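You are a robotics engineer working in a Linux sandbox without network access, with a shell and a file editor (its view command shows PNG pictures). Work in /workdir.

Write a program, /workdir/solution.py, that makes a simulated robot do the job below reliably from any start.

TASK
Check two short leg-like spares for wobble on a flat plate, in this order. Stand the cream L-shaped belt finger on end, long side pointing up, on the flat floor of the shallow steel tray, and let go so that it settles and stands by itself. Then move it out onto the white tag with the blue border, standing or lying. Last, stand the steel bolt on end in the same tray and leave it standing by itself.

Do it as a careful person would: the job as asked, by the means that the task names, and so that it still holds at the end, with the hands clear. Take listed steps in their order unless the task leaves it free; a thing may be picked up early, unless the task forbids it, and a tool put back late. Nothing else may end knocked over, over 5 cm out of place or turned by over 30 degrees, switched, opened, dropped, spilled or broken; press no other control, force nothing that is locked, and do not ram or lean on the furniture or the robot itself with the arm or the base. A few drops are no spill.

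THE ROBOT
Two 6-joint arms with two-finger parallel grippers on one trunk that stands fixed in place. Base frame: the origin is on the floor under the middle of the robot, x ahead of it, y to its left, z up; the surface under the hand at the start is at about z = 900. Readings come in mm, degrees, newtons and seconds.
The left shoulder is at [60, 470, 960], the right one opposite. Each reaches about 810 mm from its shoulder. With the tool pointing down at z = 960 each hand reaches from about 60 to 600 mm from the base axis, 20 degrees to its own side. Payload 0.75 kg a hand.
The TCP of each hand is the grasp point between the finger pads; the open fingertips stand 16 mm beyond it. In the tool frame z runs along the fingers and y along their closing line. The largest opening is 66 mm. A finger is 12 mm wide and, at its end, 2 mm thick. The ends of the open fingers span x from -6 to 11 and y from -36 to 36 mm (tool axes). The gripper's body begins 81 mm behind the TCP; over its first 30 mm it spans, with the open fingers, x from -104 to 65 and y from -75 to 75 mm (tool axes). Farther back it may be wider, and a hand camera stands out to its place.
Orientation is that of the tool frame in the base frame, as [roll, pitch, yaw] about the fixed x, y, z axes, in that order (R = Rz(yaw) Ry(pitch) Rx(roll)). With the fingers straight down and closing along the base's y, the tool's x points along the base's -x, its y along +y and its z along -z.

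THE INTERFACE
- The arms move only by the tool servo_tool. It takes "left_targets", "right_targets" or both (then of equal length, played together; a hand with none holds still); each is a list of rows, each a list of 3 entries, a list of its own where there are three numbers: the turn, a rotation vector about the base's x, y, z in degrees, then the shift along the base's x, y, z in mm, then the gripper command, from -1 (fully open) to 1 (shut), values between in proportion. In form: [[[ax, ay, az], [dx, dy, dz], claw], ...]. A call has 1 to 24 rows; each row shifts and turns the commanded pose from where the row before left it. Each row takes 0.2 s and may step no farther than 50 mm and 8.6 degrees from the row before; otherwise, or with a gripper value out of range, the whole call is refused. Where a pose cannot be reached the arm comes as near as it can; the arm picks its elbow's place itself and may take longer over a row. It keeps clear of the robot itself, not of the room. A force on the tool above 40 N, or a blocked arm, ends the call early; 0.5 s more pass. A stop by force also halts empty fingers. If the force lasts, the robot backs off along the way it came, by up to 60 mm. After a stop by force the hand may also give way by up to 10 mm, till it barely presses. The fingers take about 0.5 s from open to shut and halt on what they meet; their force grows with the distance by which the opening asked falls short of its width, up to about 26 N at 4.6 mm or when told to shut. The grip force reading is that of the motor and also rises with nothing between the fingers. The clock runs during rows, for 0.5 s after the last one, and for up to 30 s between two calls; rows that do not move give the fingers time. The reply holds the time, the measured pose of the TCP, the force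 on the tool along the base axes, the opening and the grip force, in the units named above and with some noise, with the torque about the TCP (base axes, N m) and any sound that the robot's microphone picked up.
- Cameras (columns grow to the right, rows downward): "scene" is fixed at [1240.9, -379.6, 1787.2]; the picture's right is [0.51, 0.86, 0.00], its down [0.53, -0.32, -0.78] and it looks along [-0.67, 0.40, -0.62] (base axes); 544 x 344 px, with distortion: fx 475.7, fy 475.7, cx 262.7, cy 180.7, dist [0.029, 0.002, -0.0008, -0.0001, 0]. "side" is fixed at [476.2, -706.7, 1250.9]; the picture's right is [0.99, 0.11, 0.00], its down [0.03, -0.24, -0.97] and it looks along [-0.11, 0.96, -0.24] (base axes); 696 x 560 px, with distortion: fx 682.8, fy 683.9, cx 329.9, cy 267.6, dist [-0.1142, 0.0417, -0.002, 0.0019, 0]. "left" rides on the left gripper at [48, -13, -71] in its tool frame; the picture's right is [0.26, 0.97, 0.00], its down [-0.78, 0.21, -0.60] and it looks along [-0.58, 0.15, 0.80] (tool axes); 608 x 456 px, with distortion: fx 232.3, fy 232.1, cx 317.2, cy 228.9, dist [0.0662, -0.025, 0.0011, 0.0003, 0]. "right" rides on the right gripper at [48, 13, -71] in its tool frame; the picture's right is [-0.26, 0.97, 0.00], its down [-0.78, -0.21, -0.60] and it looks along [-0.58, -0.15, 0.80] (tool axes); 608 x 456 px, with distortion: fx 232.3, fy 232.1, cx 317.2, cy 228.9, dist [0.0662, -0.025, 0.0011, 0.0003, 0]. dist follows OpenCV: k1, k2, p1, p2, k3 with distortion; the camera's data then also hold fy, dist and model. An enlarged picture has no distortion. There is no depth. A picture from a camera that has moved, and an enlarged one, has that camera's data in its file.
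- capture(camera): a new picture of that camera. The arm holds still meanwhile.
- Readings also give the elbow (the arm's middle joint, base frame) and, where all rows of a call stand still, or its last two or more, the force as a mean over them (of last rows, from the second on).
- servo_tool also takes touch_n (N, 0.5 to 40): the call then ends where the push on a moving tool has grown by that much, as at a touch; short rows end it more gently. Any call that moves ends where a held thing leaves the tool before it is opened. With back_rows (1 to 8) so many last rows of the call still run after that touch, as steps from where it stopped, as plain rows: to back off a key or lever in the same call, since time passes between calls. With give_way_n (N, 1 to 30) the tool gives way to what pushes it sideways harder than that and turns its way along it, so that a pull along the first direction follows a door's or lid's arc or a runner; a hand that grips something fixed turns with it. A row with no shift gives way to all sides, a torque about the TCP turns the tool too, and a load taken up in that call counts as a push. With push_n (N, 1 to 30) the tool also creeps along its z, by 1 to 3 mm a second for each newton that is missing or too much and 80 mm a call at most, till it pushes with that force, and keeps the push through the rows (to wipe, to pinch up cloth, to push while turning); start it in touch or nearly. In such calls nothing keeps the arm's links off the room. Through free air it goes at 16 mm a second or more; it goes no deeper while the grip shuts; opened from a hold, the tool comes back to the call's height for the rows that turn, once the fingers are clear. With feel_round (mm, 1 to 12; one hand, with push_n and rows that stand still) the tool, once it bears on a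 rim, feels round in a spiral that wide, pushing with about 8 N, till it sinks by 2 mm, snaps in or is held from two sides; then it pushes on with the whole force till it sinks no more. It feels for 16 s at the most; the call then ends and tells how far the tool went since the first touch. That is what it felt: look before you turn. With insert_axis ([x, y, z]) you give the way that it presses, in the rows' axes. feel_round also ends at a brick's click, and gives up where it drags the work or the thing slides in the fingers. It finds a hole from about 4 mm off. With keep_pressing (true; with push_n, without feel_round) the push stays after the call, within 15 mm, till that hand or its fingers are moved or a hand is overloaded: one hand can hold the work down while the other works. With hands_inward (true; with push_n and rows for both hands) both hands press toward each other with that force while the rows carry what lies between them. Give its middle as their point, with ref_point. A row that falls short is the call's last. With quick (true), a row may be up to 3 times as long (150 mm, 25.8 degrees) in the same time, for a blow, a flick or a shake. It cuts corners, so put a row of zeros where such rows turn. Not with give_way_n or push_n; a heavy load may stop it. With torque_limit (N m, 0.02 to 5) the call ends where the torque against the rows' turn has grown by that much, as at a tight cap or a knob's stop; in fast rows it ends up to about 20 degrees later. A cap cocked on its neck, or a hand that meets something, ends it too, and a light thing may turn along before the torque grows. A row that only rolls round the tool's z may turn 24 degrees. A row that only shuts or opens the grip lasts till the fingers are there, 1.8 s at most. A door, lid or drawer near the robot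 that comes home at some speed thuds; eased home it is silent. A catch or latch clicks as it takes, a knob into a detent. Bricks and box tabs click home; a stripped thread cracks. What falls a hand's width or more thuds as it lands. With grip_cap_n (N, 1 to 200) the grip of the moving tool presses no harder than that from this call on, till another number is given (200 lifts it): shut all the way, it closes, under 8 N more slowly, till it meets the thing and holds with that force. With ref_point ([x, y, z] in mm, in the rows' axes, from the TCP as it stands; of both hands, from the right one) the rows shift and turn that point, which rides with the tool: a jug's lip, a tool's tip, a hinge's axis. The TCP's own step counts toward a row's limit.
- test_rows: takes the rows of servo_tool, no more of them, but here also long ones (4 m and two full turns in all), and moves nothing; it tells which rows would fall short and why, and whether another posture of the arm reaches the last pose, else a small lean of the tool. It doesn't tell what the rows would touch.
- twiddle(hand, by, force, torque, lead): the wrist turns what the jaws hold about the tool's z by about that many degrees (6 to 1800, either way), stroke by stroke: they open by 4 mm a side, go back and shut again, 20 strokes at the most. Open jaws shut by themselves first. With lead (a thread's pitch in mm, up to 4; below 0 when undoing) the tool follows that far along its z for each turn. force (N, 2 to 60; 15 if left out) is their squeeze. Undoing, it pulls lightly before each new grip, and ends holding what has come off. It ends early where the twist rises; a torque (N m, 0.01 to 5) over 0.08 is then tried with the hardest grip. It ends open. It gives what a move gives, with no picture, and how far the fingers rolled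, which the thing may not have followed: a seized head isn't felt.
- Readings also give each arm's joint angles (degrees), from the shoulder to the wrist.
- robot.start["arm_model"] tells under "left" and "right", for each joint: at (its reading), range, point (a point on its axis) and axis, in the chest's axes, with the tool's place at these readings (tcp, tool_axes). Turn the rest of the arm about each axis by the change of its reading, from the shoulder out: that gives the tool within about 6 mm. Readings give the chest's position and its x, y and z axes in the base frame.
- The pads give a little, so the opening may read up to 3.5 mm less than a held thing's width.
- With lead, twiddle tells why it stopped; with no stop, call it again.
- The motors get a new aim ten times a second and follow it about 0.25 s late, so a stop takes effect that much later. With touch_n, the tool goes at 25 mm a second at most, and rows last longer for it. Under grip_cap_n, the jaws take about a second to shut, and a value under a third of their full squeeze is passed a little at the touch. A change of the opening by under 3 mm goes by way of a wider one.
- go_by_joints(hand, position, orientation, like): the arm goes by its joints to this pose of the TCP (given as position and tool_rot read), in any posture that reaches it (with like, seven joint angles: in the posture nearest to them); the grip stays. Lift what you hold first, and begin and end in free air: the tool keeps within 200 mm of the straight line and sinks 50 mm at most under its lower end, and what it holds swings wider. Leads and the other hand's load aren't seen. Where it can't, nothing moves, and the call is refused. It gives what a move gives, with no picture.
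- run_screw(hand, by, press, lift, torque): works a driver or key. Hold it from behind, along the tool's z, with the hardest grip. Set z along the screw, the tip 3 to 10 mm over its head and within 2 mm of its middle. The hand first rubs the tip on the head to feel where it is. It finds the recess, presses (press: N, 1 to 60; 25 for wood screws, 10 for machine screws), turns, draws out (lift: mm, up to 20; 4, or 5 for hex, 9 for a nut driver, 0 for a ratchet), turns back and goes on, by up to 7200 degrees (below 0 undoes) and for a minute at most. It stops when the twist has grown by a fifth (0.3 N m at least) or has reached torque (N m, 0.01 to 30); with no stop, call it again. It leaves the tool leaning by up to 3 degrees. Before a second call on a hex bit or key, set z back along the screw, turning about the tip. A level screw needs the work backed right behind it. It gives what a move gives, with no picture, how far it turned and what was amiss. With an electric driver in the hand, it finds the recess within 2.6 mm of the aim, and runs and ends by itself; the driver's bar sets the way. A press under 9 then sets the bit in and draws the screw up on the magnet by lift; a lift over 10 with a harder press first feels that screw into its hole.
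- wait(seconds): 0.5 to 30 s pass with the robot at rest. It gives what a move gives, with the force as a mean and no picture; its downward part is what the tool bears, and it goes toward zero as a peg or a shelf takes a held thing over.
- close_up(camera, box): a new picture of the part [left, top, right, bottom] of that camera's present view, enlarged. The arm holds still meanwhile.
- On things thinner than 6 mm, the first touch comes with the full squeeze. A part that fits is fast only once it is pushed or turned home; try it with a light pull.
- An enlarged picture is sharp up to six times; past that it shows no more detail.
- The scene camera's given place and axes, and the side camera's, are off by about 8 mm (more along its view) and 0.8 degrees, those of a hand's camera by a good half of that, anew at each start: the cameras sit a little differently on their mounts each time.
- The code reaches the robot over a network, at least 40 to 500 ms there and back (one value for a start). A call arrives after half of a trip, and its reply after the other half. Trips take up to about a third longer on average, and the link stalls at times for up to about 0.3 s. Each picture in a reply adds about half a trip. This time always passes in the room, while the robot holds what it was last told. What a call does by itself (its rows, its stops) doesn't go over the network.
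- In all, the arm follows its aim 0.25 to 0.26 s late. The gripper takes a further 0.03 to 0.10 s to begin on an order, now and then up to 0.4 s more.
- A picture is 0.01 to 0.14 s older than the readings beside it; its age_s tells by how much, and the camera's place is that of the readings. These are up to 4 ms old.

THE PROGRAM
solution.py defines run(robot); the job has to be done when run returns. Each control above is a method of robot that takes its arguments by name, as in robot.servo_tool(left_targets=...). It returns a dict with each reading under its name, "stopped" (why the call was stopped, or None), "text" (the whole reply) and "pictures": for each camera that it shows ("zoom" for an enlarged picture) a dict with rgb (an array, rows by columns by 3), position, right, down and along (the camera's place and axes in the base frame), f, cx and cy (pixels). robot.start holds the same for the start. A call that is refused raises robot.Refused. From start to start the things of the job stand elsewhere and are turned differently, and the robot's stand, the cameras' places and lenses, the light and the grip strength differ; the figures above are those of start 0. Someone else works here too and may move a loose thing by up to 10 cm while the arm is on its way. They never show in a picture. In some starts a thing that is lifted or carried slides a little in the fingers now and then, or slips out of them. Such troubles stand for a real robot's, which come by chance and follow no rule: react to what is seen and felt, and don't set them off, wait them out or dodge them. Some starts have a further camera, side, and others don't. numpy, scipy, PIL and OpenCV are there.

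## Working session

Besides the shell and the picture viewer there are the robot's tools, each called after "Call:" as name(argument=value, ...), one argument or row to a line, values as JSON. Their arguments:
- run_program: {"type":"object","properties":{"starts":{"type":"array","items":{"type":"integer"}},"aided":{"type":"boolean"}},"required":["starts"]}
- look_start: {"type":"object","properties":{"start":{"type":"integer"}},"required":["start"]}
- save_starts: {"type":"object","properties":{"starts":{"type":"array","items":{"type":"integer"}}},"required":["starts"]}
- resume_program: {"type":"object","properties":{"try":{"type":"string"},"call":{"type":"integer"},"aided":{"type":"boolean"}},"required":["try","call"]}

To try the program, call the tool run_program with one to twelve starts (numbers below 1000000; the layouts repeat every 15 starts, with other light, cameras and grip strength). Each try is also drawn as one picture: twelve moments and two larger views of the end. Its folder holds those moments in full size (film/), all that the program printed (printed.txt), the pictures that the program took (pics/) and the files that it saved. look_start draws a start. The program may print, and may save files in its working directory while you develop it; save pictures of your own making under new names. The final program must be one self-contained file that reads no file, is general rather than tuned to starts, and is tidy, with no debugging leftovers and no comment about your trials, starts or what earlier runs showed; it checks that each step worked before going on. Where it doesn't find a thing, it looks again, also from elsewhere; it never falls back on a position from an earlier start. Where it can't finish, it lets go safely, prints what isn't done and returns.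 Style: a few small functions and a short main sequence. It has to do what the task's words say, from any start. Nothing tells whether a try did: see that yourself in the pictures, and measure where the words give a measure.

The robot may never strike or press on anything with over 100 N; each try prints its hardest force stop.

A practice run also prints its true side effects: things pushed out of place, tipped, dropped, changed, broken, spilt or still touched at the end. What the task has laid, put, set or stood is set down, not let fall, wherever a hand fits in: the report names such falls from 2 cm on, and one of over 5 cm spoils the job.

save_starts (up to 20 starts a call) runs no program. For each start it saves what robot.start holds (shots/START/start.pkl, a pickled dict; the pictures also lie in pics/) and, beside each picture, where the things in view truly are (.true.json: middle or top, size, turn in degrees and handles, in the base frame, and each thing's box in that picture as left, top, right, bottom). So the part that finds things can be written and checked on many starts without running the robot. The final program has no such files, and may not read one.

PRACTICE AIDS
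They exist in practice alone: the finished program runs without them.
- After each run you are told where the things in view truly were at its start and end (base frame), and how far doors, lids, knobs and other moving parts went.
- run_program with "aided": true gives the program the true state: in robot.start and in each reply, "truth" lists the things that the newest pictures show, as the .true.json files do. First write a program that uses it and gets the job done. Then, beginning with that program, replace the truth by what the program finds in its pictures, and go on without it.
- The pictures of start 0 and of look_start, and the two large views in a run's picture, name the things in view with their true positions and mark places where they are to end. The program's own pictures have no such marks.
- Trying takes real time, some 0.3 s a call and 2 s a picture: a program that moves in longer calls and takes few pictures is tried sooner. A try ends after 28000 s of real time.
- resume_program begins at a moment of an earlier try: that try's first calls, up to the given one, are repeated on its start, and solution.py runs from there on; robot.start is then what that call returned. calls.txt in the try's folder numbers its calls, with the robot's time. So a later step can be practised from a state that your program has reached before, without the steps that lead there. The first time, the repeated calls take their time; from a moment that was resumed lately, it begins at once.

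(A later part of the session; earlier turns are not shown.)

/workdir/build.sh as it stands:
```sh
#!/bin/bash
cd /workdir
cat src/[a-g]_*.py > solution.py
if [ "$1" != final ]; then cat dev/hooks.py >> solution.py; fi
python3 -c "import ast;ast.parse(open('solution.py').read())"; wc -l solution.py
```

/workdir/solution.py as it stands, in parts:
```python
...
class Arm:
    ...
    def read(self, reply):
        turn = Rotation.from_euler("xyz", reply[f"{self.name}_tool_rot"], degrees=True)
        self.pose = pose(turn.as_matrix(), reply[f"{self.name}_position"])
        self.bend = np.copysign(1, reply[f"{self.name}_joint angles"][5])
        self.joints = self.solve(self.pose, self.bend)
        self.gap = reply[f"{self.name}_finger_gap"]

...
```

```bash
cd /workdir && cat src/g_steps.py; cat dev/hooks.py; cat dev/rain.py
```

```text
# ---------------------------------------------------------------- the steps

HEEL_FIRST = pose(spin(Y, -1.5))        # a part dropped back from its toe could rock over its heel
TRIES = 14
STEPS = [(FINGER, TRAY), (FINGER, TAG), (BOLT, TRAY)]


def pick_up(bench, part, site):
    arm, held, width, opening = Planner(bench, part, site).choose_pick()
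    place, grasp = bench.places[part.name], inverse(held)
    point = apply(grasp, PINCH)
    arm.opening = OPEN
    bench.travel(arm, backed(place @ grasp))
    arm.glide(backed(place @ grasp))
    seen = arm.spot(part, place, 45)
    bench.align(part, seen)
    guess = shifted(place, apply(seen, point) - apply(place, point))
    if length((guess - place)[:2, 3]) > 40:
        raise Setback(f"the {part.name} has moved")
    arm.glide(backed(guess @ grasp, 35))
    hand = arm.spot(part, guess, 12) @ grasp
    height = tip_height(place @ grasp, opening)
    if height < 24:
        arm.opening = opening
        arm.glide(shifted(hand, 10 * upward(hand)), passes=2)
        if arm.pose[2, 3] > hand[2, 3] + 18:
            raise Setback(f"something is in the way above the {part.name}")
    if height < 3:
        arm.touch_down(hand[2, 3] - 15, -upward(hand))
    else:
        arm.glide(hand, passes=2)
    held = inverse(arm.pose) @ hand @ held
    arm.part, arm.held = part, shifted(held, -Y * apply(held, point)[1])
    arm.grip(SHUT)
    if not max(width - 5, EMPTY) < arm.gap < width + 0.5:
        let_go(arm)
        raise Setback(f"the jaws did not close on the {part.name} as planned")
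    arm.glide(shifted(arm.pose, 32 * Z), passes=2)
    arm.check_hold()
    return arm


def set_down(bench, arm, site):
    """Stand the held part on the site, or, if it is held wrongly for that, lay it down for a new grip."""
    goal, on_site = Planner(bench, arm.part, site).choose_goal(arm)
    bench.travel(arm, lookout(goal @ inverse(arm.held)))
    arm.glide(lookout(goal @ inverse(arm.held)))
    arm.check_hold()
    bench.places[arm.part.name], screens = goal, []
    if on_site:
        try:
            seen = arm.spot(site, bench.places[site.name], 50)
        except Setback:
            arm.glide(shifted(arm.pose, 100 * Z))
            bench.survey([site])
            raise
        goal = seen @ inverse(bench.places[site.name]) @ goal @ HEEL_FIRST
        screens = [(site.shape, shifted(seen, -4 * Z))]
        bench.align(site, seen)
    arm.glide(shifted(goal @ inverse(arm.held), 32 * Z))
    arm.check_hold()
    arm.glide(shifted(goal @ inverse(arm.held), 10 * Z), passes=3)
    arm.touch_down((goal @ inverse(arm.held))[2, 3] - 20)
    arm.check_hold(screens)
    if on_site and angle((arm.pose @ arm.held)[:3, 2], goal[:3, 2]) > 5:
        raise Setback(f"the {arm.part.name} is not upright in the hand")
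    let_go(arm)


def let_go(arm):
    gap, arm.part = arm.gap, None
    for more in (4, 24):
        arm.grip(min(gap + more, OPEN))
    arm.glide(backed(arm.pose))
    arm.opening = OPEN


def recover(bench, arm, keep):
    """Lift the hand clear after a setback. What it holds is lowered and let go, unless it is seen and to be kept."""
    with suppress(Setback):
        arm.send(np.zeros((3, 2, 3)))
    if arm.part:
        part = arm.part
        if arm.gap > EMPTY and keep:
            with suppress(Setback):
                arm.glide(shifted(arm.pose, max(25 - part.shape.height(arm.pose @ arm.held), 0) * Z))
                return arm.check_hold()
        bench.places[part.name] = part.shape.resting(np.eye(3), apply(arm.pose, PINCH))
        if arm.gap > EMPTY:
            arm.touch_down(BENCH - 20)
        let_go(arm)
    elif arm.pose[2, 3] < BENCH + 80:
        arm.glide(backed(arm.pose, 50))


def achieve(bench, part, site):
    """Look, and move the part, until the cameras show it where it belongs with the hands away."""
    setbacks, astray = 0, False
    for tries_left in reversed(range(TRIES)):
        try:
            if not bench.holder():
                if bench.front is None:
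                    bench.map_clutter()
                bench.survey([TRAY, part] if site is TRAY else [TRAY, TAG, part], hands_first=setbacks % 3 == 2)
                if bench.shows_done(part, site) and not (astray and tries_left > 5):
                    return True
            if tries_left:
                arm = bench.holder() or pick_up(bench, part, site)
                astray = True       # should it fall on the site from here on, it is still to be set down properly
                set_down(bench, arm, site)
                setbacks, astray = 0, False
        except (Setback, bench.robot.Refused) as setback:
            print(f"Setback: {setback}.")
            setbacks += 1
            for arm in bench.arms:
                with suppress(Setback, bench.robot.Refused):
                    recover(bench, arm, keep=tries_left > 2)
    return False


def run(robot):
    bench = Bench(robot)
    for number, (part, site) in enumerate(STEPS + STEPS[1:]):       # the second round sees that it all still holds
        if not achieve(bench, part, site):
            with suppress(Setback, robot.Refused):
                bench.park()
            for part, site in STEPS[number:] or [(part, site)]:
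                print(f"Not done: putting the {part.name} on the {site.name}.")
            return
    print("Done.")

# ======== development logging
import pickle as _pk, time as _tm
np.set_printoptions(precision=1,suppress=True,linewidth=200)
_LOG=[]; _ST={'t':0,'truth':None,'pic':None}
def _brief(T): return '%s z%s x%s'%(T[:3,3],np.array2string(T[:3,2],precision=2),np.array2string(T[:3,0],precision=2))
_TR=open('trace.txt','w'); _print=print
def _say(*a): _print('[%5.1f]'%_ST['t'],*a,flush=True,file=_TR)
def print(*a): _say(*a); _print('%.0f'%_ST['t'],*[str(x)[:90] for x in a])
def _wrap(owner,name,after):
    f=getattr(owner,name) if not isinstance(owner,dict) else owner[name]
    def g(*a,**k):
        t=_tm.process_time(); r=f(*a,**k); after(r,_tm.process_time()-t,*a,**k); return r
    if isinstance(owner,dict): owner[name]=g
    else: setattr(owner,name,g)
def _fits(r,dt,v,thing,places,shifts,*a,**k):
    _LOG.append(dict(kind='fit',t=_ST['t'],pic=_ST['pic'],camera=v.camera,thing=thing.name,fits=r[:4],places=places if len(places)<30 else places[:1],reach=float(np.abs(shifts).max()),shifts=shifts if len(places)<30 else None,args=(a,k),
                     screens=[(getattr(s,'_tag',None),T) for s,T in v.screens]))
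    _say('  fit #%d'%_ST['pic'],thing.name,'reach %d'%np.abs(shifts).max(),' '.join('%.2f'%f[0] for f in r[:3]),_brief(r[0][1]),'%.1fs'%dt)
_wrap(View,'fits',_fits)
_j=jaws
def jaws(g):
    s=_j(g); s._tag=g; return s
for _t in (FINGER,BOLT,TRAY,TAG): _t.shape._tag=_t.name
def _err(a,T): return 'err %s %s'%(a.pose[:3,3]-T[:3,3],turn_between(T,a.pose))
_wrap(Arm,'glide',lambda r,dt,a,T,**k:_say(' glide',a.pose[:3,3],_err(a,T)))
_wrap(Arm,'grip',lambda r,dt,a,o:_say(' grip %.0f gap %.1f'%(o,a.gap),a.pose[:3,3]))
_wrap(Arm,'touch_down',lambda r,dt,a,low,*w:_say(' touch',a.pose[:3,3],'above lowest %.1f'%(a.pose[2,3]-low)))
_wrap(Arm,'check_hold',lambda r,dt,a,*x:_say(' held',apply(inverse(a.held),PINCH),'pitch %.1f'%heading(-a.held[2,2],-a.held[0,2]),'side %.1f'%np.degrees(a.held[1,2]),'gap',a.gap))
_wrap(Arm,'spot',lambda r,dt,a,th,g,reach:_say(' spot',th.name,'moved',apply(r,th.shape.middle)-apply(g,th.shape.middle),turn_between(g,r)))
_wrap(Bench,'travel',lambda r,dt,b,a,T:_say(' travel',a.name,a.pose[:3,3],_err(a,T),'q',a.joints,'%.1fs'%dt))
_wrap(Bench,'find',lambda r,dt,b,v,th:_say('FOUND',th.name,b.centre(th),_brief(b.places[th.name])) if r else _say('MISSING',th.name))
_wrap(Bench,'map_clutter',lambda r,dt,b:(_LOG.append(dict(kind='map',clutter=b.clutter,front=b.front,places=dict(b.places),pic=_ST['pic'])),_say('MAP',len(b.clutter),b.front)))
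_wrap(Planner,'__init__',lambda r,dt,p,b,part,site:_LOG.append(dict(kind='plan',t=_ST['t'],part=part.name,site=site and site.name,places=dict(b.places),offset=b.offset,front=b.front,held=[a.held if a.part else None for a in b.arms])))
_wrap(Planner,'choose_pick',lambda r,dt,p:_say('PICK',p.part.name,r[0].name,'pitch %.0f'%heading(-r[1][2,2],-r[1][0,2]),'at',apply(inverse(r[1]),PINCH),'w%.0f o%.0f'%r[2:],'take %.0f'%p.take(p.bench.places[p.part.name],r),'hand',_brief(p.bench.places[p.part.name]@inverse(r[1])),'%.1fs'%dt))
_wrap(Planner,'choose_goal',lambda r,dt,p,a:_say('GOAL',r[1],_brief(r[0]),'cost %.1f'%p.cost(a,r[0]@inverse(a.held),lookout,40),'%.1fs'%dt))
class _Robot:
    def __init__(s,r): s.r=r; s.start=r.start; s.Refused=r.Refused; s.n=0
    def __getattr__(s,n):
        def f(**k):
            r=getattr(s.r,n)(**k); s.n+=1; _ST['t']=r.get('time',_ST['t'])
            e=dict(kind=n,call=s.n,t=_ST['t'],args=k,reply={a:b for a,b in r.items() if a not in('pictures','text')})
            if r.get('pictures'):
                p=dict(next(iter(r['pictures'].values()))); p['rgb']=cv2.imencode('.png',p['rgb'])[1]; e['pic']=p; _ST['pic']=len(_LOG)
            if r.get('sound') or r.get('sounds'): _say('SOUND',r.get('sound'),r.get('sounds'))
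            _LOG.append(e); return r
        return f
_run=run
def run(robot):
    _LOG.append(dict(kind='start',start={k:({c:{a:b for a,b in p.items() if a!='rgb'}|{'shape':p['rgb'].shape} for c,p in v.items()} if k=='pictures' else v) for k,v in robot.start.items()}))
    try: _run(_Robot(robot))
    finally: _pk.dump(_LOG,open('log.pkl','wb'))

# ======== development faults: drop each part several times round the tray
_run2=run
def run(robot):
    global TRIES
    TRIES=24
    seed=int(abs(robot.start['left_position'][0])*10); rng=np.random.default_rng(seed); left={FINGER.name:DROPS[0],BOLT.name:DROPS[1]}
    _sd=set_down
    def sd(b,arm,site):
        goal,on=Planner(b,arm.part,site).choose_goal(arm)
        if on and left[arm.part.name]:
            hand=lookout(goal@inverse(arm.held))
            for _ in range(40):
                to=b.centre(TRAY)+[rng.uniform(-62,66),rng.uniform(-90,90),0]
                T=shifted(hand,(to-apply(hand@arm.held,arm.part.shape.middle))*[1,1,0])
                if arm.strain(T)<12 and BODY.distance(T,b.obstacles(but=arm.part))>20: break
            else: return _sd(b,arm,site)
            left[arm.part.name]-=1
            b.travel(arm,T); print('DROP',arm.part.name,(to-b.centre(TRAY))[:2].round()); arm.grip(50); arm.grip(SHUT); arm.check_hold()
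        _sd(b,arm,site)
    globals()['set_down']=sd
    _run2(robot)
```

```bash
cd /workdir && cat dev/t5.py && ./build.sh final && time timeout 550 python3 dev/t5.py > dev/t5_after.txt 2>&1; head -60 dev/t5_after.txt; echo; head -20 dev/t5_before.txt
```

```text
# planner on the true layouts
import sys,time,pickle,json,glob
exec(''.join(open(f).read() for f in sorted(glob.glob('/workdir/src/[a-g]_*.py'))))
np.set_printoptions(precision=1,suppress=True,linewidth=200)
def truth0(s):
    d={}
    for f in glob.glob(f'/workdir/shots/{s}/pics/*.true.json'):
        for t in json.load(open(f))['things']: d[t['name']]=t
    return d
class Fake:
    def __init__(s,st): s.start=st
    def close_up(s,camera,box):
        p=s.start['pictures'][camera]; K=np.array([[p['f'],0,p['cx']],[0,p['fy'],p['cy']],[0,0,1]])
        p=dict(p,rgb=cv2.undistort(p['rgb'],K,np.array(p['dist']))); l,t,r,b=box; k=min(p['rgb'].shape[1]/(r-l),p['rgb'].shape[0]/(b-t))
        p['rgb']=cv2.resize(p['rgb'][t:b,l:r],None,fx=k,fy=k,interpolation=cv2.INTER_CUBIC); p['f']*=k; p['cx']=(p['cx']-l+.5)*k-.5; p['cy']=(p['cy']-t+.5)*k-.5
        return {'pictures':{'zoom':p}}
def mkbench(s):
    b=Bench(Fake(pickle.load(open(f'/workdir/shots/{s}/start.pkl','rb')))); tr=truth0(s); c=np.array(tr['weighing tray']['centre'])
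    b.places={'tray':TRAY.shape.resting(np.eye(3),c),'tag':TAG.shape.resting(spin(Z,tr['batch tag']['yaw']),np.array(tr['batch tag']['centre'])),
      'belt finger':FINGER.shape.resting(spin(Z,-90)@FINGER.rests[1],c+[-28,-131,0]),'bolt':BOLT.shape.resting(spin(Z,180)@BOLT.rests[1],c+[-20,150,0])}
    b.survey=lambda *t:None; b.map_clutter()
    for t in (TRAY,TAG,FINGER,BOLT):
        L=apply(inverse(b.places[t.name]),b.clutter); lo,hi=t.shape.corners.min(0)-35,t.shape.corners.max(0)+35
        b.clutter=b.clutter[~(np.all((L>lo)&(L<hi),1)&(b.clutter[:,2]<945))]
    b.front=c[0]-125
    return b
def desc(a,h): q=a.solve(h); return 't%3.0f e%3.0f w%3.0f%s'%(heading(-h[2,2],-h[2,0]),q[2],q[4],'*' if abs(h[2,1])>.1 else '')
def sim(b,part,site):
    for k in range(3):
        t=time.time(); p=Planner(b,part,site); a,held,_,op=p.choose_pick(); h=b.places[part.name]@inverse(held); a.held=held; a.part=part
        g,fin=Planner(b,part,site).choose_goal(a); a.part=None
        print(' |',part.name[-6:-3]+a.name[0].upper(),desc(a,h),'c%.0f'%p.cost(a,h,backed,op),'>' if fin else '~%s'%apply(g,part.shape.middle)[:2].round(),desc(a,g@inverse(held)),'c%.0f'%p.cost(a,g@inverse(held),lookout,40),'%.0fs'%(time.time()-t),end=''); b.places[part.name]=g
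        if fin: break
if __name__=='__main__':
  for s in map(int,sys.argv[1:]):
    b=mkbench(s); print('\n%2d'%s,b.front,end='')
    for part,site in ((FINGER,TRAY),(FINGER,TAG),(BOLT,TRAY)): sim(b,part,site)
1011 solution.py


 0 315.0 | finL t 36 e 71 w 50 c7 > t-54 e 81 w 72 c0 1s | finL t 54 e 81 w 70 c2 > t 54 e 67 w 26 c1 1s | bL t 12 e102 w 56 c0 ~[420. 250.] t 12 e 90 w 78 c0 8s | bL t-33 e117 w 47 c0 > t 60 e101 w 52 c0 3s
 1 315.0 | finL t 36 e 71 w 50 c7 > t-54 e 81 w 72 c0 1s | finL t 48 e 79 w 69 c1 > t 48 e 78 w 30 c0 2s | bL t 12 e102 w 56 c0 ~[420. 250.] t 12 e 90 w 78 c0 9s | bL t-33 e117 w 47 c0 > t 60 e101 w 52 c0 3s
 2 315.0 | finR t-24 e 80 w 89 c0 > t 66 e102 w 54 c1 1s | finR t 60 e 99 w 51 c1 > t 60 e 69 w 25 c1 1s | bL t 27 e 72 w 62 c0 ~[360.  50.] t 27 e 70 w 77 c1 9s | bR t-33 e 83 w 38 c1 > t 60 e 93 w 63 c0 3s
 3 365.0 | finR t-24 e 66 w 93 c6 > t 66 e 95 w 50 c0 1s | finR t 54 e 88 w 47 c0 > t 54 e 67 w 45 c1 2s | bL t 42 e 74 w 53 c1 ~[410.  20.] t 42 e 75 w 58 c1 14s | bR t-27 e 74 w 49 c3 > t 66 e 88 w 61 c1 3s
 4 315.0 | finL t 36 e 71 w 50 c7 > t-54 e 81 w 72 c0 1s | finL t 48 e 79 w 69 c1 > t 48 e 64 w 33 c2 1s | bL t-12 e102 w 56 c1 ~[420. 250.] t-12 e 88 w 81 c0 10s | bL t-33 e127 w 26 c1 > t 60 e101 w 52 c0 3s
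 5 315.0 | finR t-24 e 90 w 84 c0 > t 66 e113 w 51 c1 1s | finR t 36 e 96 w 49 c0 > t 36 e 72 w 41 c0 2s | bL t 42 e 68 w 60 c1 ~[390.   0.] t 42 e 85 w 42 c1 12s | bR t-28 e 78 w 53 c2 > t 66 e107 w 62 c1 3s
 6 315.0 | finR t-24 e 90 w 84 c0 > t 66 e113 w 51 c1 1s | finR t 48 e103 w 44 c0 > t 48 e 71 w 33 c0 1s | bL t 42 e 68 w 60 c1 ~[360. -30.] t 42 e 84 w 39 c0 11s | bR t-28 e 91 w 48 c2 > t 66 e107 w 62 c1 4s
 7 315.0 | finL t 36 e 71 w 50 c7 > t-54 e 81 w 72 c0 1s | finL t 48 e 79 w 69 c1 > t 48 e 69 w 27 c0 1s | bL t 12 e102 w 56 c0 ~[420. 250.] t 12 e 91 w 76 c0 9s | bL t-33 e111 w 56 c0 > t 60 e101 w 52 c0 3s
 8 365.0 | finR t-24 e 77 w 87 c1 > t 66 e106 w 46 c1 1s | finR t 54 e 99 w 41 c0 > t 54 e 64 w 28 c1 1s | bL t 42 e 57 w 61 c5 ~[410. -30.] t 42 e 73 w 46 c0 12s | bR t-28 e 81 w 54 c2 > t 66 e100 w 57 c1 3s
 9 315.0 | finL t 36 e 71 w 50 c7 > t-54 e 81 w 72 c0 1s | finL t 48 e 79 w 69 c1 > t 48 e 78 w 30 c0 2s | bL t 12 e102 w 56 c0 ~[420. 250.] t 12 e 90 w 78 c0 9s | bL t-33 e117 w 47 c0 > t 60 e101 w 52 c0 3s
10 315.0 | finR t-24 e 80 w 89 c0 > t 66 e102 w 54 c1 1s | finR t 60 e 99 w 51 c1 > t 60 e 67 w 22 c2 1s | bL t 27 e 72 w 62 c0 ~[360.  50.] t 27 e 70 w 77 c1 13s | bR t-33 e 83 w 38 c1 > t 60 e 93 w 63 c0 4s
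11 315.0 | finL t 36 e 71 w 50 c7 > t-54 e 81 w 72 c0 1s | finL t 48 e 79 w 69 c1 > t 48 e 69 w 28 c0 2s | bL t  3 e 90 w 73 c1 ~[420. 250.] t  3 e100 w 64 c0 11s | bL t-33 e117 w 47 c0 > t 60 e101 w 52 c0 3s
12 315.0 | finR t-24 e 80 w 89 c0 > t 66 e102 w 54 c1 1s | finR t 54 e 96 w 49 c0 > t 54 e 68 w 29 c1 2s | bL t 27 e 72 w 62 c0 ~[360.  50.] t 27 e 70 w 77 c1 13s | bR t-33 e 83 w 38 c1 > t 60 e 93 w 63 c0 3s
13 315.0 | finL t 36 e 71 w 50 c7 > t-54 e 81 w 72 c0 1s | finL t 54 e 81 w 70 c2 > t 54 e 68 w 25 c1 1s | bL t-12 e102 w 56 c1 ~[420. 250.] t-12 e 88 w 80 c0 9s | bL t-33 e124 w 34 c0 > t 60 e101 w 52 c0 3s
14 315.0 | finR t-24 e 80 w 89 c0 > t 66 e102 w 54 c1 1s | finR t 54 e 96 w 49 c0 > t 54 e 68 w 27 c1 2s | bL t 27 e 72 w 62 c0 ~[360.  50.] t 27 e 70 w 77 c1 14s | bR t-33 e 83 w 38 c1 > t 60 e 93 w 63 c0 3s
real	0m0.797s
user	0m0.882s
sys	0m0.097s
```

```bash
cd /workdir && (timeout 560 python3 dev/t5.py 0 1 2 3 4 5 6 7 > dev/t5_a.txt 2>&1 &  timeout 560 python3 dev/t5.py 8 9 10 11 12 13 14 > dev/t5_b.txt 2>&1; wait); cat dev/t5_a.txt dev/t5_b.txt
```

```text
 0 315.0 | finL t 36 e 70 w 50 c7 > t-54 e 81 w 71 c1 1s | finL t 54 e 81 w 70 c1 > t 54 e 66 w 27 c1 0s | bL t 12 e101 w 56 c0 ~[420. 250.] t 12 e 91 w 77 c0 9s | bL t-33 e117 w 47 c0 > t 60 e101 w 52 c0 1s
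 1 315.0 | finL t 36 e 70 w 50 c7 > t-54 e 81 w 71 c1 1s | finL t 48 e 79 w 70 c0 > t 48 e 77 w 31 c0 0s | bL t-12 e102 w 56 c1 ~[420. 250.] t-12 e 91 w 77 c0 9s | bL t-33 e117 w 47 c0 > t 60 e101 w 52 c0 1s
 2 315.0 | finR t-24 e 79 w 89 c0 > t 66 e102 w 54 c1 0s | finR t 60 e 98 w 51 c1 > t 60 e 69 w 25 c1 0s | bL t 27 e 71 w 62 c0 ~[360.  50.] t 27 e 70 w 76 c1 11s | bR t-33 e 83 w 38 c1 > t 60 e101 w 52 c0 1s
 3 365.0 | finR t-24 e 66 w 93 c6 > t 66 e 95 w 50 c0 0s | finR t 60 e 91 w 47 c0 > t 60 e 71 w 44 c1 0s | bL t 42 e 72 w 53 c1 ~[410.  20.] t 42 e 74 w 58 c1 11s | bR t-27 e 74 w 49 c3 > t 66 e 88 w 61 c2 2s
 4 315.0 | finL t 36 e 70 w 50 c7 > t-54 e 81 w 71 c1 1s | finL t 54 e 81 w 70 c1 > t 54 e 63 w 27 c2 0s | bL t-12 e102 w 56 c1 ~[420. 250.] t-12 e 89 w 81 c0 10s | bL t-33 e127 w 26 c1 > t 60 e101 w 52 c0 1s
 5 315.0 | finR t-24 e 89 w 84 c0 > t 66 e113 w 51 c1 0s | finR t 36 e 95 w 50 c0 > t 36 e 72 w 42 c0 0s | bL t 42 e 66 w 60 c1 ~[390.   0.] t 42 e 74 w 56 c1 18s | bR t-27 e 83 w 45 c2 > t 66 e107 w 62 c2 1s
 6 315.0 | finR t-24 e 89 w 84 c0 > t 66 e113 w 51 c1 1s | finR t 48 e103 w 45 c0 > t 48 e 73 w 29 c0 0s | bL t 42 e 66 w 60 c1 ~[360. -30.] t 42 e 81 w 40 c0 15s | bR t-28 e 91 w 48 c2 > t 66 e107 w 62 c2 1s
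 7 315.0 | finL t 36 e 70 w 50 c7 > t-54 e 81 w 71 c1 1s | finL t 54 e 81 w 70 c1 > t 54 e 66 w 25 c1 0s | bL t 12 e101 w 56 c0 ~[420. 250.] t 12 e 92 w 75 c0 9s | bL t-33 e111 w 56 c0 > t 60 e101 w 52 c0 1s
 8 365.0 | finR t-24 e 77 w 87 c1 > t 66 e106 w 46 c1 0s | finR t 54 e 98 w 42 c0 > t 54 e 64 w 28 c1 0s | bL t 42 e 55 w 61 c7 ~[410. -30.] t 42 e 70 w 46 c1 14s | bR t-28 e 80 w 54 c2 > t 66 e100 w 57 c2 1s
 9 315.0 | finL t 36 e 70 w 50 c7 > t-54 e 81 w 71 c1 1s | finL t 48 e 79 w 70 c0 > t 48 e 78 w 31 c0 0s | bL t 12 e101 w 56 c0 ~[420. 250.] t 12 e 91 w 77 c0 11s | bL t-33 e117 w 47 c0 > t 60 e101 w 52 c0 1s
10 315.0 | finR t-24 e 79 w 89 c0 > t 66 e102 w 54 c1 1s | finR t 60 e 98 w 51 c1 > t 60 e 66 w 23 c2 0s | bL t 27 e 71 w 62 c0 ~[360.  50.] t 27 e 70 w 76 c1 16s | bR t-33 e 83 w 38 c1 > t 60 e101 w 52 c0 1s
11 315.0 | finL t 36 e 70 w 50 c7 > t-54 e 81 w 71 c1 1s | finL t 48 e 79 w 70 c0 > t 48 e 68 w 29 c0 0s | bL t  3 e 89 w 73 c1 ~[420. 250.] t  3 e100 w 64 c0 9s | bL t-33 e117 w 47 c0 > t 60 e101 w 52 c0 1s
12 315.0 | finR t-24 e 79 w 89 c0 > t 66 e102 w 54 c1 0s | finR t 54 e 95 w 50 c0 > t 54 e 68 w 29 c0 0s | bL t 27 e 71 w 62 c0 ~[360.  50.] t 27 e 70 w 76 c1 19s | bR t-33 e 83 w 38 c1 > t 60 e101 w 52 c0 1s
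13 315.0 | finL t 36 e 70 w 50 c7 > t-54 e 81 w 71 c1 1s | finL t 54 e 81 w 70 c1 > t 54 e 68 w 26 c1 0s | bL t-12 e102 w 56 c1 ~[420. 250.] t-12 e 89 w 80 c0 9s | bL t-33 e124 w 34 c0 > t 60 e101 w 52 c0 2s
14 315.0 | finR t-24 e 79 w 89 c0 > t 66 e102 w 54 c1 0s | finR t 54 e 95 w 50 c0 > t 54 e 67 w 28 c1 0s | bL t 27 e 71 w 62 c0 ~[360.  50.] t 27 e 70 w 76 c1 20s | bR t-33 e 83 w 38 c1 > t 60 e101 w 52 c0 1s
```

```bash
cd /workdir && ./build.sh && echo "DROPS=(2,3)" >> solution.py && cat dev/rain.py >> solution.py && python3 -c "exec(open('/workdir/solution.py').read())" && cat dev/sum.py | head -40; cat dev/tr.sh
```

```text
1063 solution.py
import sys,glob,re
import numpy as np
for a in sys.argv[1:]:
  for d in sorted(glob.glob('/workdir/runs/'+a)):
    out=d.split('start')[-1]+':'; sc={}; last=None; cpu=0
    for l in open(d+'/trace.txt'):
        if m:=re.search(r'([\d.]+)s$',l.strip()): cpu+=float(m[1])
        if m:=re.search(r'fit #(\d+) (.+) reach (\d+) ([\d.]+)',l): last=float(m[4]); lastn=m[2]
        if lastn=='jaws' if last else 0: sc.setdefault('jaws',[]).append(last)
        if m:=re.search(r'PICK (belt finger|bolt) (\w)\w+ pitch (\S+)',l): out+=' %s%s%s'%(m[1][:2],m[2].upper(),m[3])
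        elif m:=re.search(r'GOAL (\w+).*cost (\S+)',l): out+='%s%s'%('>' if m[1]=='True' else '~',m[2].split('.')[0])
        elif m:=re.search(r'FOUND (belt finger|bolt|tray|tag) \[\s*(\S+)\s+(\S+)\s+(\S+?)\s*\]',l):
            up=float(m[4])>920; sc.setdefault(m[1][:3]+('^' if up else ''),[]).append(last)
        elif m:=re.search(r'spot (belt finger|bolt|tray|tag)',l): sc.setdefault('h'+m[1][:3],[]).append(last)
        elif 'Setback' in l or 'MISSING' in l: out+='!'
    print(out,'|',' '.join('%s%s'%(k,('%.2f'%min(v))[1:]) for k,v in sorted(sc.items())),'cpu %.0f'%cpu)
#!/bin/bash
# tr.sh run from to : brief trace
awk -v a=$2 -v b=$3 '{t=substr($0,2,5)+0} t>=a&&t<=b' /workdir/runs/$1*/trace.txt | sed -E 's/ +/ /g; s/\[ /[/g; s/ [0-9.]+s$//' | cut -c1-${4:-150}
```

Call:
run_program(
  starts=[137,138,139,141,143,147],
)

```text
start 137: the program ran to its end; ended at 1339 s after 440 calls; force stops 1, the hardest at 40 N; side effects: none; picture: runs/018_start137/film.png
truly, at the start (base frame, mm): spare belt finger middle [412.0, -231.0, 915.0], turned 0.0 degrees; weighing tray inside top [440.0, -100.0, 901.0], turned 0.0 degrees; batch tag middle [652.0, -144.0, 901.0], turned 42.0 degrees; bolt middle [420.0, 50.0, 909.0], turned 0.0 degrees; weighing tray middle [440.0, -100.0, 909.0], turned 0.0 degrees; marker pen middle [380.0, -430.0, 909.0], turned 0.0 degrees; plate group middle [625.0, 130.0, 983.0], turned 0.0 degrees; plate group middle [625.0, 205.0, 983.0], turned 0.0 degrees; gauge jaw middle [610.0, -394.0, 952.0], slid to 0.0 (shut 27.0, open 0.0); plate group middle [625.0, 280.0, 983.0], turned 0.0 degrees
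truly, at the end (base frame, mm): spare belt finger middle [639.0, -156.0, 950.0], turned 120.0 degrees; weighing tray inside top [447.0, -97.0, 901.0], turned 1.0 degrees; batch tag middle [652.0, -144.0, 901.0], turned 42.0 degrees; bolt middle [449.0, -94.0, 929.0], turned -59.0 degrees; marker pen middle [380.0, -430.0, 909.0], turned 0.0 degrees; setting block middle [570.0, -555.0, 950.0], turned 0.0 degrees; rubber stamp middle [542.0, 630.0, 939.0], turned 90.0 degrees
truly, parts that move: gauge jaw slides from 27 (shut) to 0 (open) mm: 0 at the start, 0 to 0 on the way, 0 at the end; test button slides from 0 (shut) to 4 (open) mm: -0 at the start, -0 to -0 on the way, -0 at the end; top bench drawer slides from 0 (shut) to 380 (open) mm: 0 at the start, 0 to 0 on the way, 0 at the end; probe arm turns from 0 (shut) to 100 (open) degrees: 100 at the start, 100 to 100 on the way, 100 at the end; middle bench drawer slides from 0 (shut) to 380 (open) mm: 0 at the start, 0 to 0 on the way, 0 at the end
89 DROP belt finger [62. 73.]
91 Setback: the belt finger has slipped out of the hand.
272 Setback: the left arm was stopped: stopped in row 2 (left hand): the held thing left the t
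352 DROP belt finger [ -1. -29.]
355 Setback: the belt finger is not seen in the hand.
606 Setback: the left arm was stopped: stopped in row 1 (left hand): the force on the tool pas
630 Setback: the left arm was stopped: stopped in row 11 (left hand): the held thing left the 
853 DROP bolt [-38.   9.]
857 Setback: the bolt has slipped out of the hand.
926 DROP bolt [  1. -74.]
929 Setback: the bolt has slipped out of the hand.
1123 DROP bolt [16. 73.]
1127 Setback: the bolt has slipped out of the hand.
1179 Setback: the bolt is not where it was seen.
1223 Setback: the bolt is not where it was seen.
1321 Done.

start 138: the program ran to its end; ended at 1817 s after 496 calls; force stops 0; side effects: finger was dropped, not set down; picture: runs/018_start138/film.png
truly, at the start (base frame, mm): spare belt finger middle [462.0, -231.0, 915.0], turned 0.0 degrees; weighing tray inside top [490.0, -100.0, 901.0], turned 0.0 degrees; batch tag middle [635.0, -190.0, 901.0], turned -59.0 degrees; bolt middle [470.0, 50.0, 909.0], turned 0.0 degrees; marker pen middle [430.0, -430.0, 909.0], turned 0.0 degrees; gauge jaw middle [660.0, -394.0, 952.0], slid to 0.0 (shut 27.0, open 0.0); weighing tray middle [490.0, -100.0, 909.0], turned 0.0 degrees; setting block middle [620.0, -555.0, 950.0], turned 0.0 degrees; plate group middle [675.0, 130.0, 983.0], turned 0.0 degrees; test button middle [770.0, -500.0, 950.0], slid to -0.0 (shut 0.0, open 4.0); plate group middle [675.0, 205.0, 983.0], turned 0.0 degrees; tester power switch middle [770.0, -552.0, 955.0], turned to 0.0 degrees (shut 0.0, open 60.0)
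truly, at the end (base frame, mm): spare belt finger middle [633.0, 8.0, 915.0], turned -80.0 degrees; weighing tray inside top [495.0, -93.0, 901.0], turned 0.0 degrees; batch tag middle [635.0, -190.0, 901.0], turned -59.0 degrees; bolt middle [470.0, 50.0, 909.0], turned 0.0 degrees; marker pen middle [430.0, -430.0, 909.0], turned 0.0 degrees
truly, parts that move: gauge jaw slides from 27 (shut) to 0 (open) mm: 0 at the start, 0 to 0 on the way, 0 at the end; test button slides from 0 (shut) to 4 (open) mm: -0 at the start, -0 to -0 on the way, -0 at the end; tester power switch turns from 0 (shut) to 60 (open) degrees: 0 at the start, 0 to 0 on the way, 0 at the end; top bench drawer slides from 0 (shut) to 380 (open) mm: 0 at the start, 0 to 0 on the way, 0 at the end
72 Setback: the belt finger is not where it was seen.
147 DROP belt finger [38. 10.]
150 Setback: the belt finger has slipped out of the hand.
257 Setback: the belt finger is not seen in the hand.
356 DROP belt finger [55. 89.]
359 Setback: the belt finger has slipped out of the hand.
376 Setback: there is no safe way to take the belt finger.
500 Setback: there is no safe way to take the belt finger.
503 Setback: there is no safe way to take the belt finger.
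593 Setback: there is no safe way to take the belt finger.
721 Setback: there is no safe way to take the belt finger.
725 Setback: there is no safe way to take the belt finger.
821 Setback: there is no safe way to take the belt finger.
931 Setback: there is no safe way to take the belt finger.
934 Setback: there is no safe way to take the belt finger.
1028 Setback: there is no safe way to take the belt finger.
1145 Setback: there is no safe way to take the belt finger.
1149 Setback: there is no safe way to take the belt finger.
1243 Setback: there is no safe way to take the belt finger.
1367 Setback: there is no safe way to take the belt finger.
1370 Setback: there is no safe way to take the belt finger.
1476 Setback: there is no safe way to take the belt finger.
1600 Setback: there is no safe way to take the belt finger.
1604 Setback: there is no safe way to take the belt finger.
1698 Setback: there is no safe way to take the belt finger.
1817 Not done: putting the belt finger on the tray.
1817 Not done: putting the belt finger on the tag.
1817 Not done: putting the bolt on the tray.

start 139: the program ran to its end; ended at 576 s after 216 calls; force stops 0; side effects: finger was dropped, not set down; picture: runs/018_start139/film.png
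truly, at the start (base frame, mm): spare belt finger middle [412.0, -31.0, 915.0], turned 0.0 degrees; weighing tray inside top [440.0, 100.0, 901.0], turned 0.0 degrees; batch tag middle [682.0, 197.0, 901.0], turned -180.0 degrees; bolt middle [420.0, 250.0, 909.0], turned 0.0 degrees; plate group middle [625.0, 330.0, 983.0], turned 0.0 degrees; plate group middle [625.0, 405.0, 983.0], turned 0.0 degrees; marker pen middle [380.0, -230.0, 909.0], turned 0.0 degrees; plate group middle [625.0, 480.0, 983.0], turned 0.0 degrees; weighing tray middle [440.0, 100.0, 909.0], turned 0.0 degrees; torn plate group middle [625.0, 555.0, 983.0], turned 0.0 degrees; gauge jaw middle [610.0, -194.0, 952.0], slid to 0.0 (shut 27.0, open 0.0); top bench drawer middle [461.0, 540.0, 753.0], slid to 0.0 (shut 0.0, open 380.0); setting block middle [570.0, -355.0, 950.0], turned 0.0 degrees; plate group middle [835.0, 330.0, 983.0], turned 0.0 degrees; plate group middle [835.0, 405.0, 983.0], turned 0.0 degrees
truly, at the end (base frame, mm): spare belt finger middle [612.0, 102.0, 904.0], turned 148.0 degrees; weighing tray inside top [440.0, 100.0, 901.0], turned 0.0 degrees; batch tag middle [682.0, 197.0, 901.0], turned -180.0 degrees; bolt middle [420.0, 250.0, 909.0], turned 0.0 degrees; bench scale tare button middle [552.0, -601.0, 956.0], slid to -0.0 (shut 0.0, open 2.0)
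truly, parts that move: gauge jaw slides from 27 (shut) to 0 (open) mm: 0 at the start, 0 to 0 on the way, 0 at the end; top bench drawer slides from 0 (shut) to 380 (open) mm: 0 at the start, 0 to 0 on the way, 0 at the end; test button slides from 0 (shut) to 4 (open) mm: -0 at the start, -0 to -0 on the way, -0 at the end; tester power switch turns from 0 (shut) to 60 (open) degrees: 0 at the start, 0 to 0 on the way, 0 at the end; bench scale tare button slides from 0 (shut) to 2 (open) mm: -0 at the start, -0 to -0 on the way, -0 at the end
77 Setback: the left arm was stopped: stopped in row 2 (left hand): the held thing left the t
144 Setback: the right arm was stopped: stopped in row 21 (right hand): the held thing left th
209 Setback: the left arm was stopped: stopped in row 3 (left hand): the held thing left the t
284 DROP belt finger [ 57. -31.]
287 Setback: the belt finger has slipped out of the hand.
304 Setback: there is no safe way to take the belt finger.
343 Setback: there is no safe way to take the belt finger.
346 Setback: there is no safe way to take the belt finger.
357 Setback: there is no safe way to take the belt finger.
386 Setback: there is no safe way to take the belt finger.
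389 Setback: there is no safe way to take the belt finger.
397 Setback: there is no safe way to take the belt finger.
421 Setback: there is no safe way to take the belt finger.
424 Setback: there is no safe way to take the belt finger.
432 Setback: there is no safe way to take the belt finger.
456 Setback: there is no safe way to take the belt finger.
459 Setback: there is no safe way to take the belt finger.
468 Setback: there is no safe way to take the belt finger.
492 Setback: there is no safe way to take the belt finger.
495 Setback: there is no safe way to take the belt finger.
505 Setback: there is no safe way to take the belt finger.
540 Setback: there is no safe way to take the belt finger.
542 Setback: there is no safe way to take the belt finger.
552 Setback: there is no safe way to take the belt finger.
576 Not done: putting the belt finger on the tray.
576 Not done: putting the belt finger on the tag.
576 Not done: putting the bolt on the tray.

start 141: the program ran to its end; ended at 1323 s after 454 calls; force stops 0; side effects: none; picture: runs/018_start141/film.png
truly, at the start (base frame, mm): spare belt finger middle [412.0, -281.0, 915.0], turned 0.0 degrees; weighing tray inside top [440.0, -150.0, 901.0], turned 0.0 degrees; batch tag middle [619.0, -160.0, 901.0], turned -55.0 degrees; bolt middle [420.0, 0.0, 909.0], turned 0.0 degrees; weighing tray middle [440.0, -150.0, 909.0], turned 0.0 degrees; plate group middle [625.0, 80.0, 983.0], turned 0.0 degrees; plate group middle [625.0, 155.0, 983.0], turned 0.0 degrees; marker pen middle [380.0, -480.0, 909.0], turned 0.0 degrees; plate group middle [625.0, 230.0, 983.0], turned 0.0 degrees; torn plate group middle [625.0, 305.0, 983.0], turned 0.0 degrees; gauge jaw middle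 [610.0, -444.0, 952.0], slid to 0.0 (shut 27.0, open 0.0)
truly, at the end (base frame, mm): spare belt finger middle [623.0, -158.0, 950.0], turned -59.0 degrees; weighing tray inside top [438.0, -166.0, 901.0], turned 0.0 degrees; batch tag middle [620.0, -157.0, 901.0], turned -55.0 degrees; bolt middle [441.0, -167.0, 929.0], turned -116.0 degrees; marker pen middle [380.0, -480.0, 909.0], turned 0.0 degrees; rubber stamp middle [542.0, 580.0, 939.0], turned 90.0 degrees; setting block middle [570.0, -605.0, 950.0], turned 0.0 degrees
truly, parts that move: gauge jaw slides from 27 (shut) to 0 (open) mm: 0 at the start, 0 to 0 on the way, 0 at the end; top bench drawer slides from 0 (shut) to 380 (open) mm: 0 at the start, 0 to 0 on the way, 0 at the end; middle bench drawer slides from 0 (shut) to 380 (open) mm: 0 at the start, 0 to 0 on the way, 0 at the end
98 DROP belt finger [57.  2.]
101 Setback: the belt finger has slipped out of the hand.
262 DROP belt finger [19. 56.]
264 Setback: the belt finger has slipped out of the hand.
708 DROP bolt [41. 73.]
711 Setback: the bolt has slipped out of the hand.
932 DROP bolt [39. 71.]
935 Setback: the bolt has slipped out of the hand.
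1086 DROP bolt [ 35. -12.]
1090 Setback: the bolt has slipped out of the hand.
1302 Done.

start 143: the program ran to its end; ended at 735 s after 156 calls; force stops 0; side effects: finger was dropped, not set down; picture: runs/018_start143/film.png
truly, at the start (base frame, mm): spare belt finger middle [462.0, -281.0, 915.0], turned 0.0 degrees; weighing tray inside top [490.0, -150.0, 901.0], turned 0.0 degrees; batch tag middle [671.0, -178.0, 901.0], turned 171.0 degrees; bolt middle [470.0, 0.0, 909.0], turned 0.0 degrees; weighing tray middle [490.0, -150.0, 909.0], turned 0.0 degrees; marker pen middle [430.0, -480.0, 909.0], turned 0.0 degrees; plate group middle [675.0, 80.0, 983.0], turned 0.0 degrees; gauge jaw middle [660.0, -444.0, 952.0], slid to 0.0 (shut 27.0, open 0.0); plate group middle [675.0, 155.0, 983.0], turned 0.0 degrees
truly, at the end (base frame, mm): spare belt finger middle [466.0, -52.0, 915.0], turned -91.0 degrees; weighing tray inside top [490.0, -150.0, 901.0], turned 0.0 degrees; batch tag middle [671.0, -178.0, 901.0], turned 171.0 degrees; bolt middle [470.0, 0.0, 909.0], turned 0.0 degrees; marker pen middle [430.0, -480.0, 909.0], turned 0.0 degrees
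truly, parts that move: gauge jaw slides from 27 (shut) to 0 (open) mm: 0 at the start, 0 to 0 on the way, 0 at the end; test button slides from 0 (shut) to 4 (open) mm: -0 at the start, -0 to -0 on the way, -0 at the end; tester power switch turns from 0 (shut) to 60 (open) degrees: 0 at the start, 0 to 0 on the way, 0 at the end
85 DROP belt finger [-61.  79.]
93 Setback: the right arm was stopped: stopped in row 12 (right hand): the held thing left th
106 Setback: there is no safe way to take the belt finger.
154 Setback: there is no safe way to take the belt finger.
169 Setback: there is no safe way to take the belt finger.
198 Setback: there is no safe way to take the belt finger.
247 Setback: there is no safe way to take the belt finger.
265 Setback: there is no safe way to take the belt finger.
294 Setback: there is no safe way to take the belt finger.
344 Setback: there is no safe way to take the belt finger.
359 Setback: there is no safe way to take the belt finger.
382 Setback: there is no safe way to take the belt finger.
418 Setback: there is no safe way to take the belt finger.
430 Setback: there is no safe way to take the belt finger.
454 Setback: there is no safe way to take the belt finger.
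497 Setback: there is no safe way to take the belt finger.
511 Setback: there is no safe way to take the belt finger.
534 Setback: there is no safe way to take the belt finger.
573 Setback: there is no safe way to take the belt finger.
588 Setback: there is no safe way to take the belt finger.
616 Setback: there is no safe way to take the belt finger.
658 Setback: there is no safe way to take the belt finger.
672 Setback: there is no safe way to take the belt finger.
696 Setback: there is no safe way to take the belt finger.
735 Not done: putting the belt finger on the tray.
735 Not done: putting the belt finger on the tag.
735 Not done: putting the bolt on the tray.

start 147: the program ran to its end; ended at 1691 s after 590 calls; force stops 0; side effects: none; picture: runs/018_start147/film.png
truly, at the start (base frame, mm): spare belt finger middle [412.0, -231.0, 915.0], turned 0.0 degrees; weighing tray inside top [440.0, -100.0, 901.0], turned 0.0 degrees; batch tag middle [580.0, -58.0, 901.0], turned -145.0 degrees; bolt middle [420.0, 50.0, 909.0], turned 0.0 degrees; weighing tray middle [440.0, -100.0, 909.0], turned 0.0 degrees; marker pen middle [380.0, -430.0, 909.0], turned 0.0 degrees; plate group middle [625.0, 130.0, 983.0], turned 0.0 degrees; plate group middle [625.0, 205.0, 983.0], turned 0.0 degrees; gauge jaw middle [610.0, -394.0, 952.0], slid to 0.0 (shut 27.0, open 0.0); plate group middle [625.0, 280.0, 983.0], turned 0.0 degrees
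truly, at the end (base frame, mm): spare belt finger middle [596.0, -51.0, 950.0], turned -70.0 degrees; weighing tray inside top [459.0, -103.0, 901.0], turned -3.0 degrees; batch tag middle [588.0, -50.0, 901.0], turned -145.0 degrees; bolt middle [442.0, -106.0, 929.0], turned -136.0 degrees; marker pen middle [380.0, -430.0, 909.0], turned 0.0 degrees; rubber stamp middle [542.0, 630.0, 939.0], turned 90.0 degrees; setting block middle [570.0, -555.0, 950.0], turned 0.0 degrees
truly, parts that move: gauge jaw slides from 27 (shut) to 0 (open) mm: 0 at the start, 0 to 0 on the way, 0 at the end; test button slides from 0 (shut) to 4 (open) mm: -0 at the start, -0 to -0 on the way, -0 at the end; tester power switch turns from 0 (shut) to 60 (open) degrees: 0 at the start, 0 to 0 on the way, 0 at the end; top bench drawer slides from 0 (shut) to 380 (open) mm: 0 at the start, 0 to 0 on the way, 0 at the end; bench scale tare button slides from 0 (shut) to 2 (open) mm: -0 at the start, -0 to -0 on the way, -0 at the end; middle bench drawer slides from 0 (shut) to 380 (open) mm: 0 at the start, 0 to 0 on the way, 0 at the end; probe arm turns from 0 (shut) to 100 (open) degrees: 100 at the start, 100 to 100 on the way, 100 at the end
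60 Setback: the belt finger is not where it was seen.
126 DROP belt finger [-18.   4.]
128 Setback: the belt finger has slipped out of the hand.
308 DROP belt finger [-28. -59.]
311 Setback: the belt finger has slipped out of the hand.
756 DROP bolt [27. 44.]
758 Setback: the bolt has slipped out of the hand.
916 Setback: the bolt is not where it was seen.
1092 DROP bolt [50. 73.]
1094 Setback: the bolt has slipped out of the hand.
1268 DROP bolt [53. 80.]
1271 Setback: the bolt has slipped out of the hand.
1288 Setback: there is no safe way to take the bolt.
1484 Setback: the bolt is not seen in the hand.
1521 Setback: the bolt is not upright in the hand.
1556 Setback: the bolt is not upright in the hand.
1589 Setback: the bolt is not upright in the hand.
1622 Setback: the bolt is not upright in the hand.
1674 Done.
```

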